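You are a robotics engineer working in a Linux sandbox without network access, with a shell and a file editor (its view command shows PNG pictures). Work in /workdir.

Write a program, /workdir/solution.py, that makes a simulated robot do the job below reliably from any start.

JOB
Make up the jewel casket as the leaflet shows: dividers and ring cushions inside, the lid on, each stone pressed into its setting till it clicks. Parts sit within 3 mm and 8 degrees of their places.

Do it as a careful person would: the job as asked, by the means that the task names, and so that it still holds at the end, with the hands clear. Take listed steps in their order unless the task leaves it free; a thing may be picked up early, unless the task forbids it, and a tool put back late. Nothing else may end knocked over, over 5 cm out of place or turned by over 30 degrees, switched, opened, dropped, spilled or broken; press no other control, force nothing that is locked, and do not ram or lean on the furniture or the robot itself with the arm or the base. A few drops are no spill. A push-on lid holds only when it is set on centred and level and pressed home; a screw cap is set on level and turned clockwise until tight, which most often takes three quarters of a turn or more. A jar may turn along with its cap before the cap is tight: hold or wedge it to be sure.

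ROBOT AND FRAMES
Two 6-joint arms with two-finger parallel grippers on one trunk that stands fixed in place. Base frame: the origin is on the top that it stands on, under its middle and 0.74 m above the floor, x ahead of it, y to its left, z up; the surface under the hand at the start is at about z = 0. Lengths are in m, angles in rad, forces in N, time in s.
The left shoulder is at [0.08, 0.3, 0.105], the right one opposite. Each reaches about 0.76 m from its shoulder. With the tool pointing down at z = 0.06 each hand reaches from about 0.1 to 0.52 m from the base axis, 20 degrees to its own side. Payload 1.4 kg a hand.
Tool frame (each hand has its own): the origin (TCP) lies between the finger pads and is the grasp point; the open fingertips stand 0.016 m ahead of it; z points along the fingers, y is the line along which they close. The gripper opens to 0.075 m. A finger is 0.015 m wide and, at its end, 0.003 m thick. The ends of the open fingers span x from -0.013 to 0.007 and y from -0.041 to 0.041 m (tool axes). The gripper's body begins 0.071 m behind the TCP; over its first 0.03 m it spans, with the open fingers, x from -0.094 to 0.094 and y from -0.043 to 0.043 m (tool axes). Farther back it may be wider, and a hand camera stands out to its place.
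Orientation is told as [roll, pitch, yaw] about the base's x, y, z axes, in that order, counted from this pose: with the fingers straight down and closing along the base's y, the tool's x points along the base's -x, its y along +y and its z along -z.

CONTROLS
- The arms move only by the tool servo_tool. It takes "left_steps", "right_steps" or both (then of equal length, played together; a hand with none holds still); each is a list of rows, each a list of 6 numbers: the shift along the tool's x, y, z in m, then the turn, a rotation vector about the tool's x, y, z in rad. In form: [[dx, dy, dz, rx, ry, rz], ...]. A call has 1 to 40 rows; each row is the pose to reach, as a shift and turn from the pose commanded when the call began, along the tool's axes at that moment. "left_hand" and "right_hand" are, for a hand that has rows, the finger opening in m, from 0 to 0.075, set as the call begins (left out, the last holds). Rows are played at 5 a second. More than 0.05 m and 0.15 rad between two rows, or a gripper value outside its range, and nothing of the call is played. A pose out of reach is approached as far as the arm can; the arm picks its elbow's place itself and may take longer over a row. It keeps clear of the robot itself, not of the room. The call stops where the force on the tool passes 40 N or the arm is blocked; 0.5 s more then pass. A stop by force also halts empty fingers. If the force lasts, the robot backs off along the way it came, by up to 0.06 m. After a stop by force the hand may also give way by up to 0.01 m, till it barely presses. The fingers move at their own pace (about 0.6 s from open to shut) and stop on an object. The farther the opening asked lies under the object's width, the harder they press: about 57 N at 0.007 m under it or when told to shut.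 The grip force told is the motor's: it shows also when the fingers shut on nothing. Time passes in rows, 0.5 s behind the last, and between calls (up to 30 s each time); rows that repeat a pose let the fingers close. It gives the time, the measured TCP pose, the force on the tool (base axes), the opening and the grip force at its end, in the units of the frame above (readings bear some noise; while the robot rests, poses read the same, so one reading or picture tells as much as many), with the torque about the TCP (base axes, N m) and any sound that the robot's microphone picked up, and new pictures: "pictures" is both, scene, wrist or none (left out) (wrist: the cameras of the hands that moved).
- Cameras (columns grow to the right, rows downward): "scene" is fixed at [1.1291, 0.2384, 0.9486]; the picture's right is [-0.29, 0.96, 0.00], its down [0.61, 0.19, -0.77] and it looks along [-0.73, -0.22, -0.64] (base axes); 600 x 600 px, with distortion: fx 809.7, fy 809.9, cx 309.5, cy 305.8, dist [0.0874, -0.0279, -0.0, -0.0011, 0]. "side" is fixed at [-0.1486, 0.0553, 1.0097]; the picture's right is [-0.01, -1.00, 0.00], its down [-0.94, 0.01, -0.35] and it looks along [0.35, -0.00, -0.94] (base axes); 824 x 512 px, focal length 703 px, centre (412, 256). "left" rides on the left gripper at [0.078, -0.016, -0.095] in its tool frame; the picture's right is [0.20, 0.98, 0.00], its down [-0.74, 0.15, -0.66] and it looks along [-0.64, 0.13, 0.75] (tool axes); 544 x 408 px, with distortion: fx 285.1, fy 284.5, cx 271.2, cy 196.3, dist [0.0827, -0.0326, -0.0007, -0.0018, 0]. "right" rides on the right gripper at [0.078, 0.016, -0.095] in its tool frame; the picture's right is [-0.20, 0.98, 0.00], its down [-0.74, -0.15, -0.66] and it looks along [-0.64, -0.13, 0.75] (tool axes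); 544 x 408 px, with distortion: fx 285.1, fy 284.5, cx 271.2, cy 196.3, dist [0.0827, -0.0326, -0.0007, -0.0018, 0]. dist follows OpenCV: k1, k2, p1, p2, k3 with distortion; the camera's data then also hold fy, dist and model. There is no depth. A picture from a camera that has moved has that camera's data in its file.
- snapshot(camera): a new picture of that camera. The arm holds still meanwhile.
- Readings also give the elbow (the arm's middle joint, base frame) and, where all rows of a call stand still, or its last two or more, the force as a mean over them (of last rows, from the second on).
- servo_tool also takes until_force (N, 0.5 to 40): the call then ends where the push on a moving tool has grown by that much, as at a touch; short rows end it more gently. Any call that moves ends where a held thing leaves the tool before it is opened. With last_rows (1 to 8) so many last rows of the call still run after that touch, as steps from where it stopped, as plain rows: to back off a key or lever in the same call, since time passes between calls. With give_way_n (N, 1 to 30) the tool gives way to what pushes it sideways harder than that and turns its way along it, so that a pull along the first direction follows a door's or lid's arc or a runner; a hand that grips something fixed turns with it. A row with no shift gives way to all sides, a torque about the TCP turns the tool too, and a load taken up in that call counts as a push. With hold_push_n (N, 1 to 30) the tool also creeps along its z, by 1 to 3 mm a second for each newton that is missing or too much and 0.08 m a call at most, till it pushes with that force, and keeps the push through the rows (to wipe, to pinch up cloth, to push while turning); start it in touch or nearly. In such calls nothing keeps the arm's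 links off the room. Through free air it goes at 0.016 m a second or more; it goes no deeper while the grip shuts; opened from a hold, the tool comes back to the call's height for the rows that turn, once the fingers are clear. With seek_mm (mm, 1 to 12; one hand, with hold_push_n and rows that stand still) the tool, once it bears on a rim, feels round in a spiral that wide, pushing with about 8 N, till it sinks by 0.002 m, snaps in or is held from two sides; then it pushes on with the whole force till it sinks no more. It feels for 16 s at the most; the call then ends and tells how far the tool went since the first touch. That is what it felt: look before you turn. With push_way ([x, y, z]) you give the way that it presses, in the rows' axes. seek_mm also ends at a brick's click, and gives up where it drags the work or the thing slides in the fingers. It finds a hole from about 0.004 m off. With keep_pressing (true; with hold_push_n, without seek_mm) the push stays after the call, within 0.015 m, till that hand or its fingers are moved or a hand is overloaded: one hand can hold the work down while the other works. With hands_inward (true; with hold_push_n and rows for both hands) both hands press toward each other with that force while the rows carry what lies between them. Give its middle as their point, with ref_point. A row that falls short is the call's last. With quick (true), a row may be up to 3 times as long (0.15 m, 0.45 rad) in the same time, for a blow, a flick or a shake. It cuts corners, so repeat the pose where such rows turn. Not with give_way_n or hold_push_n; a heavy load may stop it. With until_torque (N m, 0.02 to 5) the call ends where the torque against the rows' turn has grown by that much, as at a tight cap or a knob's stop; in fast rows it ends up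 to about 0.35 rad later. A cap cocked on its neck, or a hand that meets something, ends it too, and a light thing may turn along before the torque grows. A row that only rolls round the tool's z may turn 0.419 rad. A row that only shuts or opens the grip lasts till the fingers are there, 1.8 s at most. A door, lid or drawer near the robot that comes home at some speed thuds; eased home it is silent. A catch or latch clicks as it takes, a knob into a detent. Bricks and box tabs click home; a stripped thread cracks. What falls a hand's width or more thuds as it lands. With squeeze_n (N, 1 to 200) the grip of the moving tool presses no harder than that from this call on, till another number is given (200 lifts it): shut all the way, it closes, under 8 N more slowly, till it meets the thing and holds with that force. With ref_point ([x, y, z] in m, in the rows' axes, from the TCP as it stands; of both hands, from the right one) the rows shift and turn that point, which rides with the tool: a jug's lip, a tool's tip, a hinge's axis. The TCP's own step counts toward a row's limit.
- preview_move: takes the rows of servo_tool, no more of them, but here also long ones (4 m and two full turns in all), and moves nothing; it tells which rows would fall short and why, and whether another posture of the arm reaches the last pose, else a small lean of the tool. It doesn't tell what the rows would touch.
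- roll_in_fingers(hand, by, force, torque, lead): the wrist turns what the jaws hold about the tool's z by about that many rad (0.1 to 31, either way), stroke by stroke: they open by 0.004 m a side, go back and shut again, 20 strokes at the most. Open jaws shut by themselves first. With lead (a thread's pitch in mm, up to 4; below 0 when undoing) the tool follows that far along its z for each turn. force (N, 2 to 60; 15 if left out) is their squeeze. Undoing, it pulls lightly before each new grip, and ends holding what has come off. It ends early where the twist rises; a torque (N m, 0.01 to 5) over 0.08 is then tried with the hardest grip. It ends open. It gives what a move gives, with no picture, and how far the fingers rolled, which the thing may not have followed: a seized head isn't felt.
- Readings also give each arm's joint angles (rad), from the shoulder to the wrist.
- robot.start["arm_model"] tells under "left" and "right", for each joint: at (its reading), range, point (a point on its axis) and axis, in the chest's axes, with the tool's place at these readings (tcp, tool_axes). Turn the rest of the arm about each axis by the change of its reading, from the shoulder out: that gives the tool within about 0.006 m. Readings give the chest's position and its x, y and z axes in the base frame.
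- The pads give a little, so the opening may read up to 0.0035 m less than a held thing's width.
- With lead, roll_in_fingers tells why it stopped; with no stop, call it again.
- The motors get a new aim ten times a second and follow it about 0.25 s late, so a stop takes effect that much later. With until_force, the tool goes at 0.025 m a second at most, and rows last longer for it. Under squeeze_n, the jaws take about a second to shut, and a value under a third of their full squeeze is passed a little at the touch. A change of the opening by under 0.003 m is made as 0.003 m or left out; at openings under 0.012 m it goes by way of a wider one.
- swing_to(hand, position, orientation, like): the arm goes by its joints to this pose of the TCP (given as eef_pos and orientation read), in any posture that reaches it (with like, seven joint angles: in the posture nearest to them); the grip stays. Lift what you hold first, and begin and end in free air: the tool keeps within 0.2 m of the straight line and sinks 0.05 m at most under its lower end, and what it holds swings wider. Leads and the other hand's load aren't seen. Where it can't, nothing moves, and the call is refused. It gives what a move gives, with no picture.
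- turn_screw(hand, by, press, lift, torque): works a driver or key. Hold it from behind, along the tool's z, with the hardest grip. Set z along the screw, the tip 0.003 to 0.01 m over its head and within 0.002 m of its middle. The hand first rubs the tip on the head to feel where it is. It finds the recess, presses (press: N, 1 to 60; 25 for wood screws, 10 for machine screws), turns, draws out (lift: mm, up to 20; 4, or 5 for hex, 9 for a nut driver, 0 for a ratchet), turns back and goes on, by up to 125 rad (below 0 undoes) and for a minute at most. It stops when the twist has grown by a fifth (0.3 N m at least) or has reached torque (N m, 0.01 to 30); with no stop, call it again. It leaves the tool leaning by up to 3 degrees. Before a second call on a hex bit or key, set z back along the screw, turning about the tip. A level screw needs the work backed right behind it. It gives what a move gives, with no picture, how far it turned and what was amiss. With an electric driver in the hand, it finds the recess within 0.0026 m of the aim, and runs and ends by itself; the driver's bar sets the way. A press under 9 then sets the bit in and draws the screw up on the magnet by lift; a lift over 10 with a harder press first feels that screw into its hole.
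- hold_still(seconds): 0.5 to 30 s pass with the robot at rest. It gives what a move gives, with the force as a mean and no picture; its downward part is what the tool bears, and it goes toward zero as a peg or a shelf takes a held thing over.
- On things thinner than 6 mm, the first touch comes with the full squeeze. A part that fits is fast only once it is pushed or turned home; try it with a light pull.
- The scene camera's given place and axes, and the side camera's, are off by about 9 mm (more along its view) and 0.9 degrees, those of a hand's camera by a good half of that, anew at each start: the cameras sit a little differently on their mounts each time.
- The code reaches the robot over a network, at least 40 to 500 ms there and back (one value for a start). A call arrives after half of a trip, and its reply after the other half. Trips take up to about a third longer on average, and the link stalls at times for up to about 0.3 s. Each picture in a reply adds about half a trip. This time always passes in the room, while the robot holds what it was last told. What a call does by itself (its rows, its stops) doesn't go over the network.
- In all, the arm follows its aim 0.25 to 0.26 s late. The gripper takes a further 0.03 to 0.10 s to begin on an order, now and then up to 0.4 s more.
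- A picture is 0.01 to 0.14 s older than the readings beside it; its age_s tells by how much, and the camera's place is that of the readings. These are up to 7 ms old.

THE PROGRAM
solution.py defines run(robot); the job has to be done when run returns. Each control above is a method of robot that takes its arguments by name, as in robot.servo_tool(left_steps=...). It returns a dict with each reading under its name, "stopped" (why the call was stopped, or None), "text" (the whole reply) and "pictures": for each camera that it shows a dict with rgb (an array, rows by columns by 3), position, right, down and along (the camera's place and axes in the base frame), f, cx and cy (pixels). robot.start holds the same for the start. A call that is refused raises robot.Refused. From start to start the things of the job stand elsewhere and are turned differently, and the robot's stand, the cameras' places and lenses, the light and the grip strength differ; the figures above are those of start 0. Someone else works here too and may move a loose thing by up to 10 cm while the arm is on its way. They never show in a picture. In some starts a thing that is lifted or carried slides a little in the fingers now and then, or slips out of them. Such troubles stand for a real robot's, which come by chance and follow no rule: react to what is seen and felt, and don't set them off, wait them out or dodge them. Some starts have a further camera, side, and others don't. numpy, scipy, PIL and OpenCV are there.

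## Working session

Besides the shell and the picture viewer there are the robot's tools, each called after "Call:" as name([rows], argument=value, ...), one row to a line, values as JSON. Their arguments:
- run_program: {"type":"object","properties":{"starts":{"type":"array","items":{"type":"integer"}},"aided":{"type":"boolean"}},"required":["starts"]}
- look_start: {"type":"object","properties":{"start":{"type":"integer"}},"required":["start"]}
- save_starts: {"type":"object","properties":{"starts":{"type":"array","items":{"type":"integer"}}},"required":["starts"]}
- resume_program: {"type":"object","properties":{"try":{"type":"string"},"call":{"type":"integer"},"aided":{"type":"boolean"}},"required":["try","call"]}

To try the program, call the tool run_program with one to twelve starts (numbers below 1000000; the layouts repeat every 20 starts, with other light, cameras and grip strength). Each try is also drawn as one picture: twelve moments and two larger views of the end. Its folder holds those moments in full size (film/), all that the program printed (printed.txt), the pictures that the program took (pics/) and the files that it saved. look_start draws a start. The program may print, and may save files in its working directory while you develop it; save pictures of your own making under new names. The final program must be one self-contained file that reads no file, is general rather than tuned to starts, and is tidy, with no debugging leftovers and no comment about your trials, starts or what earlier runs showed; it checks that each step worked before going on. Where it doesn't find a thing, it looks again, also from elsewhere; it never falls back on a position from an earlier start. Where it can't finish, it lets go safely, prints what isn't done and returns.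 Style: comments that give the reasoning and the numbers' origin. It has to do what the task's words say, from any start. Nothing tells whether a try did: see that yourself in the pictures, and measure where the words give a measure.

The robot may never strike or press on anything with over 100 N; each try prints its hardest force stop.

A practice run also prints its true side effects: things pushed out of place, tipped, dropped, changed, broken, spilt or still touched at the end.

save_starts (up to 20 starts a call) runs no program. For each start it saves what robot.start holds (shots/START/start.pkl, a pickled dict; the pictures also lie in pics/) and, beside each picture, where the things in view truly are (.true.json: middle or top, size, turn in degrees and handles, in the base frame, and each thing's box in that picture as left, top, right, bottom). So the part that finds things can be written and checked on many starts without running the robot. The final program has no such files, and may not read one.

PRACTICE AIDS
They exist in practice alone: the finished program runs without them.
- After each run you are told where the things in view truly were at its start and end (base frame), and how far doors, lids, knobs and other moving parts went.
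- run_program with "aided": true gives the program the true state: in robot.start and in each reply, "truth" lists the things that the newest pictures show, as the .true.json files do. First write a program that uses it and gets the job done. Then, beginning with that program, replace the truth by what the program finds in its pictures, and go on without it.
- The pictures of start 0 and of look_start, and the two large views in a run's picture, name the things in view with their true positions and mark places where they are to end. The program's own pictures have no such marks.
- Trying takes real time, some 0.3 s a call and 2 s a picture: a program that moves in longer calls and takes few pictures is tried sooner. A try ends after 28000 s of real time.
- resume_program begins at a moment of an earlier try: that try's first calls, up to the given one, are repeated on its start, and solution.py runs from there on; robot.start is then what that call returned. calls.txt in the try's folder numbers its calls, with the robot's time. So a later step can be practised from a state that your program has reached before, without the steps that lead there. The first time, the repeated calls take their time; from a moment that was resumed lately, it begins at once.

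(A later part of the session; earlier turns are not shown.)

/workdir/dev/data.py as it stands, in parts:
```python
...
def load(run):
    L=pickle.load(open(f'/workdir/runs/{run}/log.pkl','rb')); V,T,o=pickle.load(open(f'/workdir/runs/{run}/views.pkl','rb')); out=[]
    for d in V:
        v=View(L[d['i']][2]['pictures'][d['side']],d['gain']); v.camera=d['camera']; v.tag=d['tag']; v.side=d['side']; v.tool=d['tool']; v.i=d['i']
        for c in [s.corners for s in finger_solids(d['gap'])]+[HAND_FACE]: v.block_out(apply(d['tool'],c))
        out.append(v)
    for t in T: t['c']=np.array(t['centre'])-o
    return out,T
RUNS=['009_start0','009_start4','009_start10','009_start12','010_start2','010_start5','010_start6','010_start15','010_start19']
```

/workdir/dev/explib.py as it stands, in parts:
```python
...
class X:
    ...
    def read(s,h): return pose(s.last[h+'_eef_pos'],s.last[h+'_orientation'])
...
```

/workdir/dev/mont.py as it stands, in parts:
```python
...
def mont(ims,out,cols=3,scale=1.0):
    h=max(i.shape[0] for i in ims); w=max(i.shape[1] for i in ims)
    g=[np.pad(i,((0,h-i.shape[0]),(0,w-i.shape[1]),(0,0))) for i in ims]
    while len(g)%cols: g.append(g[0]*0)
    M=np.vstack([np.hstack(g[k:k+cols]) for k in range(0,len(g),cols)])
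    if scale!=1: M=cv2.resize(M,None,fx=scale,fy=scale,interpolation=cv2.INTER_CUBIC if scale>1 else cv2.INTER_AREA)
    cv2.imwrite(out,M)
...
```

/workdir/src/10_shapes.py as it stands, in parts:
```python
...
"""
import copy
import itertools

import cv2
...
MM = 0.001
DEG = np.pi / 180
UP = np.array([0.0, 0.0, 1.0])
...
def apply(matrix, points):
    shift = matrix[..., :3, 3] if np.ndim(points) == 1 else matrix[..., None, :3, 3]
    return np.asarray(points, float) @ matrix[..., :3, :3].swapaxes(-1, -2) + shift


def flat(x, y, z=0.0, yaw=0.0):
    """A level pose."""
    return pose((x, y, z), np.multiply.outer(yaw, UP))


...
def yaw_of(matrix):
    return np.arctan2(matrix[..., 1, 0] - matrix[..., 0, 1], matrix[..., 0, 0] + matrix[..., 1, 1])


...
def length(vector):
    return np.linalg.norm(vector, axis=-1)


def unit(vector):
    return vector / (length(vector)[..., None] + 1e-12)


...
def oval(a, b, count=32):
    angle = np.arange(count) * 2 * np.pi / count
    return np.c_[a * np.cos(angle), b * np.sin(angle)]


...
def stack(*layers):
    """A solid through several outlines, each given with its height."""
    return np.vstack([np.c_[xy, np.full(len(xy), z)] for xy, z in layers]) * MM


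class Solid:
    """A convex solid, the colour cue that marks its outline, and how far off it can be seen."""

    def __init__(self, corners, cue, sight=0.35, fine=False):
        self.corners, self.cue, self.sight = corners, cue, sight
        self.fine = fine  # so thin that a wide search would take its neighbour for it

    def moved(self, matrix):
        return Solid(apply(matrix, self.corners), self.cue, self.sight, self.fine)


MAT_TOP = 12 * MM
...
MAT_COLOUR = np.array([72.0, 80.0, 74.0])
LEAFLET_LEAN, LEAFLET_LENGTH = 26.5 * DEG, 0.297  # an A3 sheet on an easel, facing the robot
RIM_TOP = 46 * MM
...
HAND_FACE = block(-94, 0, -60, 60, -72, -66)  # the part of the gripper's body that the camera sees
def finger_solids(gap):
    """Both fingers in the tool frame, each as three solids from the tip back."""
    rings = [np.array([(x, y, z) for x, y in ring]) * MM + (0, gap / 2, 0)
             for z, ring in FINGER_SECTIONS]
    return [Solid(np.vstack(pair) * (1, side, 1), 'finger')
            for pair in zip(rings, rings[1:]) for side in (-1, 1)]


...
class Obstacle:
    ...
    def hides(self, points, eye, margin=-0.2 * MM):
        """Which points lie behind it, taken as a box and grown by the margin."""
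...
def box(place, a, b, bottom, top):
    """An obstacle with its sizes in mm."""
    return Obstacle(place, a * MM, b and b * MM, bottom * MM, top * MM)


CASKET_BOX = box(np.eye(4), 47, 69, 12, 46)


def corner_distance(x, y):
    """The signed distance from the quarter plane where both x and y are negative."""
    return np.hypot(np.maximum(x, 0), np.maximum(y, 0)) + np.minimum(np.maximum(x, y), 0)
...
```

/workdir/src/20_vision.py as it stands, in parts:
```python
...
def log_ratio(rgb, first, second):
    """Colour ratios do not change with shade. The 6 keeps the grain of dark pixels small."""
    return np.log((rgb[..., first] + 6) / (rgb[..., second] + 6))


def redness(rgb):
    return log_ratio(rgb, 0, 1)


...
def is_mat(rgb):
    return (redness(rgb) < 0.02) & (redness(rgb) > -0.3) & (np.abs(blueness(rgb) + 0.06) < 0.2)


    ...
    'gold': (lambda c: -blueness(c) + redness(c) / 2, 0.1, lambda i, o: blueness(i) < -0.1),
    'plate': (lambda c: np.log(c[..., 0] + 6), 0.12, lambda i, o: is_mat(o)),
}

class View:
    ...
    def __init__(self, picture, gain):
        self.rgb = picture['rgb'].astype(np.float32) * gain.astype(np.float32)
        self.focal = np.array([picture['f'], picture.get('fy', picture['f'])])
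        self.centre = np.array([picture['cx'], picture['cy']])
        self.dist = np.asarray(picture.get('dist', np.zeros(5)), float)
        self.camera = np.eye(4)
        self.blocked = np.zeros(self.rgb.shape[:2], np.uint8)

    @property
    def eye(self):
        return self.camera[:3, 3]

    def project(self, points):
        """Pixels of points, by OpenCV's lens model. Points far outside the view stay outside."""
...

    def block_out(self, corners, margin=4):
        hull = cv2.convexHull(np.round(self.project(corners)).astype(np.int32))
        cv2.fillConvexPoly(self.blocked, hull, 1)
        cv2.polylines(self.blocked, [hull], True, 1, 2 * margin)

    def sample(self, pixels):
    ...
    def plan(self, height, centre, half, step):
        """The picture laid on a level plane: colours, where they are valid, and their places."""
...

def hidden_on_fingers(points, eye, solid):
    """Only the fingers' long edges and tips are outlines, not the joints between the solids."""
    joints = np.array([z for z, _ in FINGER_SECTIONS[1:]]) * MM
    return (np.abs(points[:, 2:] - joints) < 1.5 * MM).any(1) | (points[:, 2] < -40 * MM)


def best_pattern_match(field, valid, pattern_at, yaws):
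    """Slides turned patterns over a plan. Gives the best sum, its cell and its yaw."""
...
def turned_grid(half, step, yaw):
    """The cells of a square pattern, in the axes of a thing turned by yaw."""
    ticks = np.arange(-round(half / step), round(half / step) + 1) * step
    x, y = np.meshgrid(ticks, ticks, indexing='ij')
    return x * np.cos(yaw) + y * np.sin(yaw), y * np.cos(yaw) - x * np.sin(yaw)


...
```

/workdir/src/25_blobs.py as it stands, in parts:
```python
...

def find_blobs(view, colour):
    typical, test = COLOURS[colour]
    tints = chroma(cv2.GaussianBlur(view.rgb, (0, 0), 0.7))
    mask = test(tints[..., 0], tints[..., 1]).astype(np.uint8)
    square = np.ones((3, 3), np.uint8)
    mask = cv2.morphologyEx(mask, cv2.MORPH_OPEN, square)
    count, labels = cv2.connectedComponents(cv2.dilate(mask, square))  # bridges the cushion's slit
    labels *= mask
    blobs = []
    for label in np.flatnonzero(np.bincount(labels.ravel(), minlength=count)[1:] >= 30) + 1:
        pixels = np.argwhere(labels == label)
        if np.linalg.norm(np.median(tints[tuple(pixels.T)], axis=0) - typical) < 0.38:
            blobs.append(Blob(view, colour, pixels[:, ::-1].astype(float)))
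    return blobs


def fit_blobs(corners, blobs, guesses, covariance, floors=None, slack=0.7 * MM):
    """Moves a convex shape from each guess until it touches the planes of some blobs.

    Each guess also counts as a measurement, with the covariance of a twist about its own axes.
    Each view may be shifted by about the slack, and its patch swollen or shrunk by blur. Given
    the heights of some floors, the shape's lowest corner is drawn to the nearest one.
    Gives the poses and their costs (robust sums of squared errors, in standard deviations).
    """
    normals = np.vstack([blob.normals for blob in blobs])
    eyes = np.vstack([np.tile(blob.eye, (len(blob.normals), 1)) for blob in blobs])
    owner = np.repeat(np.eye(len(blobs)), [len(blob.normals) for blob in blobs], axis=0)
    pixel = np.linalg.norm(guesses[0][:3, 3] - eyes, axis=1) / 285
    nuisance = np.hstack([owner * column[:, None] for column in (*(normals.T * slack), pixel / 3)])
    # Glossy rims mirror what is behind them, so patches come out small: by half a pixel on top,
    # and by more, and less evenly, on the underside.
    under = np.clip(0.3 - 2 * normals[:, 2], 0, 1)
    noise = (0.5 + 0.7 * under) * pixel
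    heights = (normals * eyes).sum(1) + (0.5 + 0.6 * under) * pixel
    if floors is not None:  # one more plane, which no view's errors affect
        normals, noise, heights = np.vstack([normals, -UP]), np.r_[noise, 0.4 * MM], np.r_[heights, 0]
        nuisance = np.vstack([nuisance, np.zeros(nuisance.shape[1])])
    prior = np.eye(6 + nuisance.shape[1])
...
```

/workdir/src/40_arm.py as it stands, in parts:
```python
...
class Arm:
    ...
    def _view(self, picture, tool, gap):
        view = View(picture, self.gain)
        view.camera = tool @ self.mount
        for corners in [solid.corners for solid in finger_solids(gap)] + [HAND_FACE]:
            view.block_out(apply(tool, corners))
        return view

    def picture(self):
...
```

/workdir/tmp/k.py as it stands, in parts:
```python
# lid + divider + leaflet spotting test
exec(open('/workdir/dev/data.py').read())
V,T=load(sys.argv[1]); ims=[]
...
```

View /workdir/tmp/m.png

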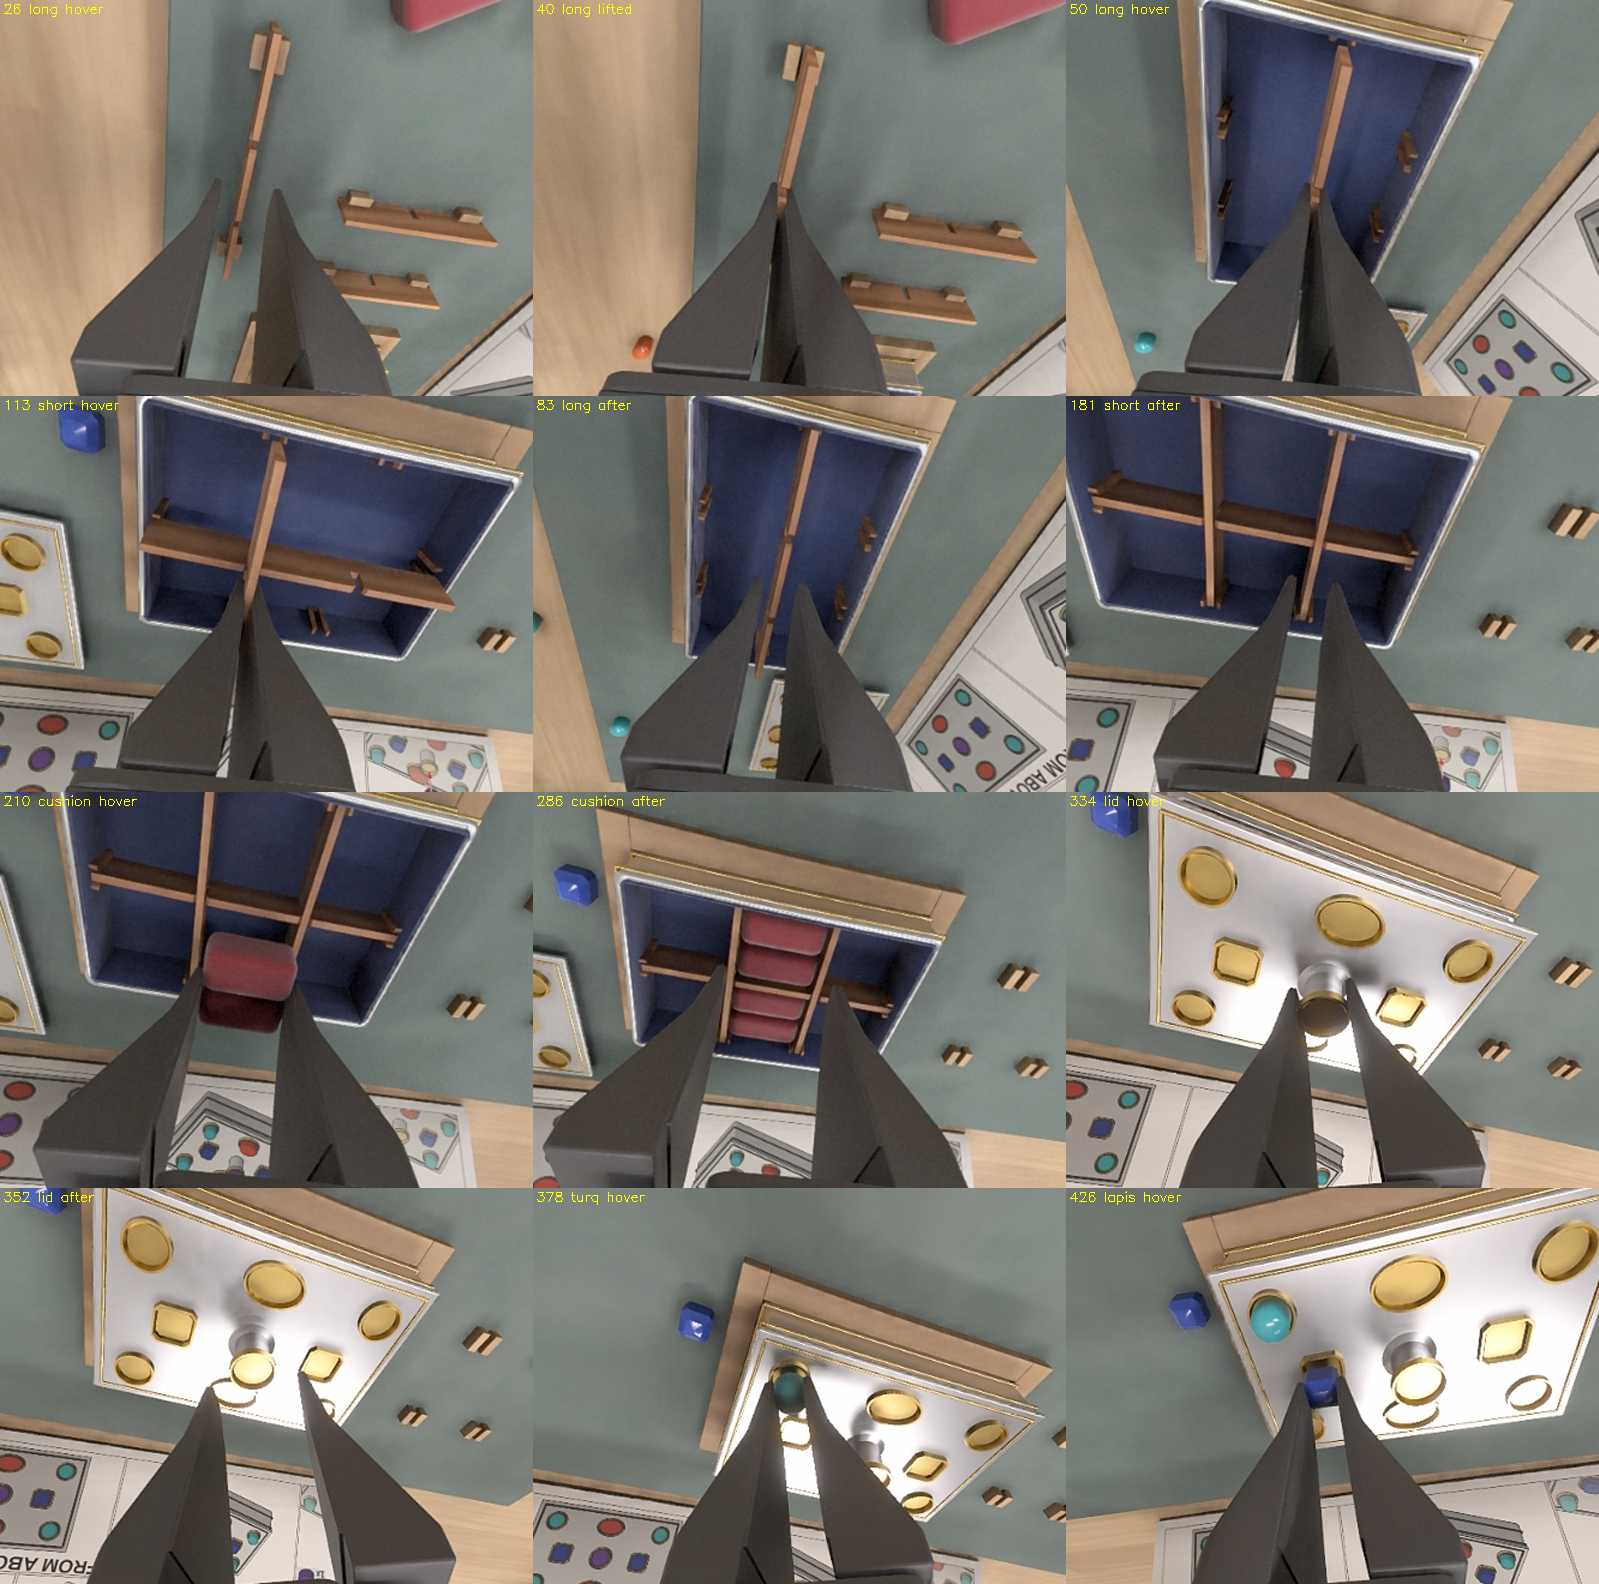

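```bash
cd /workdir; python3 - <<'E'
import re
p='src/10_shapes.py'; s=open(p).read()
s=s.replace('import copy\nimport itertools\n','import collections\nimport copy\nimport itertools\n')
s=s.replace('''class Solid:
    """A convex''','''def cabochon(a, b):
    """A stone with a straight girdle under a low dome."""
    layers = (1, 0), (1, 9.6), (0.9, 10.9), (0.7, 12.2), (0.4, 13.3), (0.1, 14)
    return stack(*[(oval(a * scale, b * scale, 20), z) for scale, z in layers])


def rounded_block(a, b, height, radius):
    eighth = unit(np.array(list(itertools.product((0, 1, 2), repeat=3)))[1:])
    corner = np.array([a, b, height / 2]) - radius + eighth * radius
    return np.vstack([corner * signs + UP * height / 2
                      for signs in itertools.product((-1, 1), repeat=3)]) * MM


class Solid:
    """A convex''')
s=s.replace('''
    def moved(self, matrix):
        return Solid(apply(matrix, self.corners), self.cue, self.sight, self.fine)
''','')
s=s.replace('''CASKET_BOX = box(np.eye(4), 47, 69, 12, 46)
''','''CASKET_BOX = box(np.eye(4), 47, 69, 12, 46)
FRAME_BOX = box(np.eye(4), 58.2, 80.3, 12, 21.3)
MAT_BOX = box(np.eye(4), 124.5, 309.3, 0, 12)
TABLE_BOX = box(np.eye(4), 330, 600, -50, 0)
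''')
open(p,'w').write(s)
p='src/20_vision.py'; s=open(p).read()
s=s.replace("""    'plate': (lambda c: np.log(c[..., 0] + 6), 0.12, lambda i, o: is_mat(o)),
""","""    'divider': (lambda c: log_ratio(c, 0, 2), 0.15, lambda i, o: redness(i) > 0.15),
""")
s=s.replace('''        self.blocked = np.zeros(self.rgb.shape[:2], np.uint8)

''','''        self.blocked = np.zeros(self.rgb.shape[:2], np.uint8)
        self.blobs = {}  # by colour, filled when first asked for

''')
s=s.replace('''    def block_out(self, corners, margin=4):
        hull = cv2.convexHull(np.round(self.project(corners)).astype(np.int32))
        cv2.fillConvexPoly(self.blocked, hull, 1)
        cv2.polylines(self.blocked, [hull], True, 1, 2 * margin)
''','''    def without(self, shapes, margin=4):
        """The same view with some convex shapes blocked out, and a margin of pixels round them."""
        other = copy.copy(self)
        other.blocked, other.blobs = self.blocked.copy(), {}
        for corners in shapes:
            hull = cv2.convexHull(np.round(self.project(corners)).astype(np.int32))
            cv2.fillConvexPoly(other.blocked, hull, 1)
            cv2.polylines(other.blocked, [hull], True, 1, 2 * margin)
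        return other
''')
s=s.replace('''def hidden_on_fingers''','''def hidden_on_fingers''')
s+='''

def spot_leaflet(views):
    """The pose of the leaflet's foot: a line of its width with wood before it and paper behind."""
    step, wood = 2 * MM, 0
    for view in views:
        colours, valid, points = view.plan(0, (0.19, 0), (0.07, 0.42), step)
        valid &= (length(points - view.eye) < 0.5) & ~CASKET_BOX.hides(points, view.eye)
        wood = wood + valid * np.clip((log_ratio(colours, 0, 2) - 0.28) / 0.12, -1, 1)

    def pattern(yaw):
        x, y = turned_grid(0.235, step, yaw)
        paper = (x > 0) & (np.abs(y) < LEAFLET_HALF)
        return (np.where(paper, -1, 1) * (np.abs(x) < 8 * MM)).astype(np.float32)

    _, cell, yaw = best_pattern_match(wood, True, pattern, np.arange(-15, 15.1, 1) * DEG)
    return flat(*points[cell][:2], 0, yaw)
'''
open(p,'w').write(s)
p='src/10_shapes.py'; s=open(p).read()
s=s.replace("LEAFLET_LEAN, LEAFLET_LENGTH = 26.5 * DEG, 0.297  # an A3 sheet on an easel, facing the robot","LEAFLET_HALF, LEAFLET_LENGTH, LEAFLET_LEAN = 0.21, 0.297, 26.5 * DEG  # an A3 sheet on an easel")
open(p,'w').write(s)
p='src/25_blobs.py'; s=open(p).read()
s=s.replace('''def find_blobs(view, colour):
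    typical''','''def find_blobs(view, colour):
    if colour in view.blobs:
        return view.blobs[colour]
    typical''')
s=s.replace('''    blobs = []
    for label''','''    blobs = view.blobs[colour] = []
    for label''')
s=s.replace('''    mask = test(tints[..., 0], tints[..., 1]).astype(np.uint8)
''','''    mask = (test(tints[..., 0], tints[..., 1]) & (view.blocked == 0)).astype(np.uint8)
''')
s=s.replace('''def fit_blobs(corners, blobs, guesses, covariance, floors=None, slack=0.7 * MM):''','''def fit_blobs(corners, blobs, guesses, covariance, floors=None):''')
s=s.replace('''    Each view may be shifted by about the slack, and its patch swollen or shrunk by blur. Given
    the heights of some floors, the shape's lowest corner is drawn to the nearest one.
''','''    Each patch may be swollen or shrunk by blur, and each view but the last, which is the one that
    the arm steers by, shifted by about 0.7 mm. Given the heights of some floors, the shape's
    lowest corner is drawn to the nearest one.
''')
s=s.replace('''    nuisance = np.hstack([owner * column[:, None] for column in (*(normals.T * slack), pixel / 3)])
''','''    nuisance = np.hstack([owner[:, :-1] * column[:, None] * 0.7 * MM for column in normals.T]
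                         + [owner * pixel[:, None] / 3])
''')
open(p,'w').write(s)
p='src/40_arm.py'; s=open(p).read()
s=s.replace('''        for corners in [solid.corners for solid in finger_solids(gap)] + [HAND_FACE]:
            view.block_out(apply(tool, corners))
        return view
''','''        hand = [solid.corners for solid in finger_solids(gap)] + [HAND_FACE]
        return view.without([apply(tool, corners) for corners in hand], 3)
''')
open(p,'w').write(s)
p='dev/data.py'; s=open(p).read()
s=s.replace("        for c in [s.corners for s in finger_solids(d['gap'])]+[HAND_FACE]: v.block_out(apply(d['tool'],c))\n","        v=v.without([apply(d['tool'],c) for c in [s.corners for s in finger_solids(d['gap'])]+[HAND_FACE]],3)\n")
open(p,'w').write(s)
E
cat > tmp/l.py <<'E'
exec(open('/workdir/dev/data.py').read())
import time
for run in RUNS:
    V,T=load(run); t0=time.time(); P=spot_leaflet(V[:10]); t=[t for t in T if 'leaflet' in t['name']]
    print(run,P[:2,3]*1e3,yaw_of(P)/DEG,[(u['c']*1e3,u['yaw']) for u in t[:1]],'%.1fs'%(time.time()-t0))
V,T=load('009_start0'); ims=[]
for v in V[:11]:
    c,ok,p=v.plan(.019,(-.03,.185),(.085,.085),.0005)
    if ok.mean()>.7 and length(v.eye-p[170,170])<.33: ims.append(np.clip(c[...,::-1]*1.4,0,255).astype('uint8'))
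mont(ims,'tmp/m.png',3)
E
python3 tmp/l.py
```

```text
009_start0 [154.  30.] 1.0 [(array([246.,  31., 133.]), -90.0)] 0.2s
009_start4 [146.  14.] 1.0 [(array([239.,  13., 133.]), -89.0)] 0.2s
009_start10 [172. -18.] 3.0 [] 0.2s
009_start12 [168. -24.] 3.0 [] 0.2s
010_start2 [164. -16.] 4.0 [] 0.2s
010_start5 [164.  38.] -1.0 [(array([258.,  34., 133.]), -90.0)] 0.2s
010_start6 [148.  42.] -1.0 [(array([240.,  40., 133.]), -91.0)] 0.2s
010_start15 [162.   0.] 3.0 [] 0.2s
010_start19 [160. -56.] -3.0 [(array([253., -58., 133.]), -93.0)] 0.2s
```

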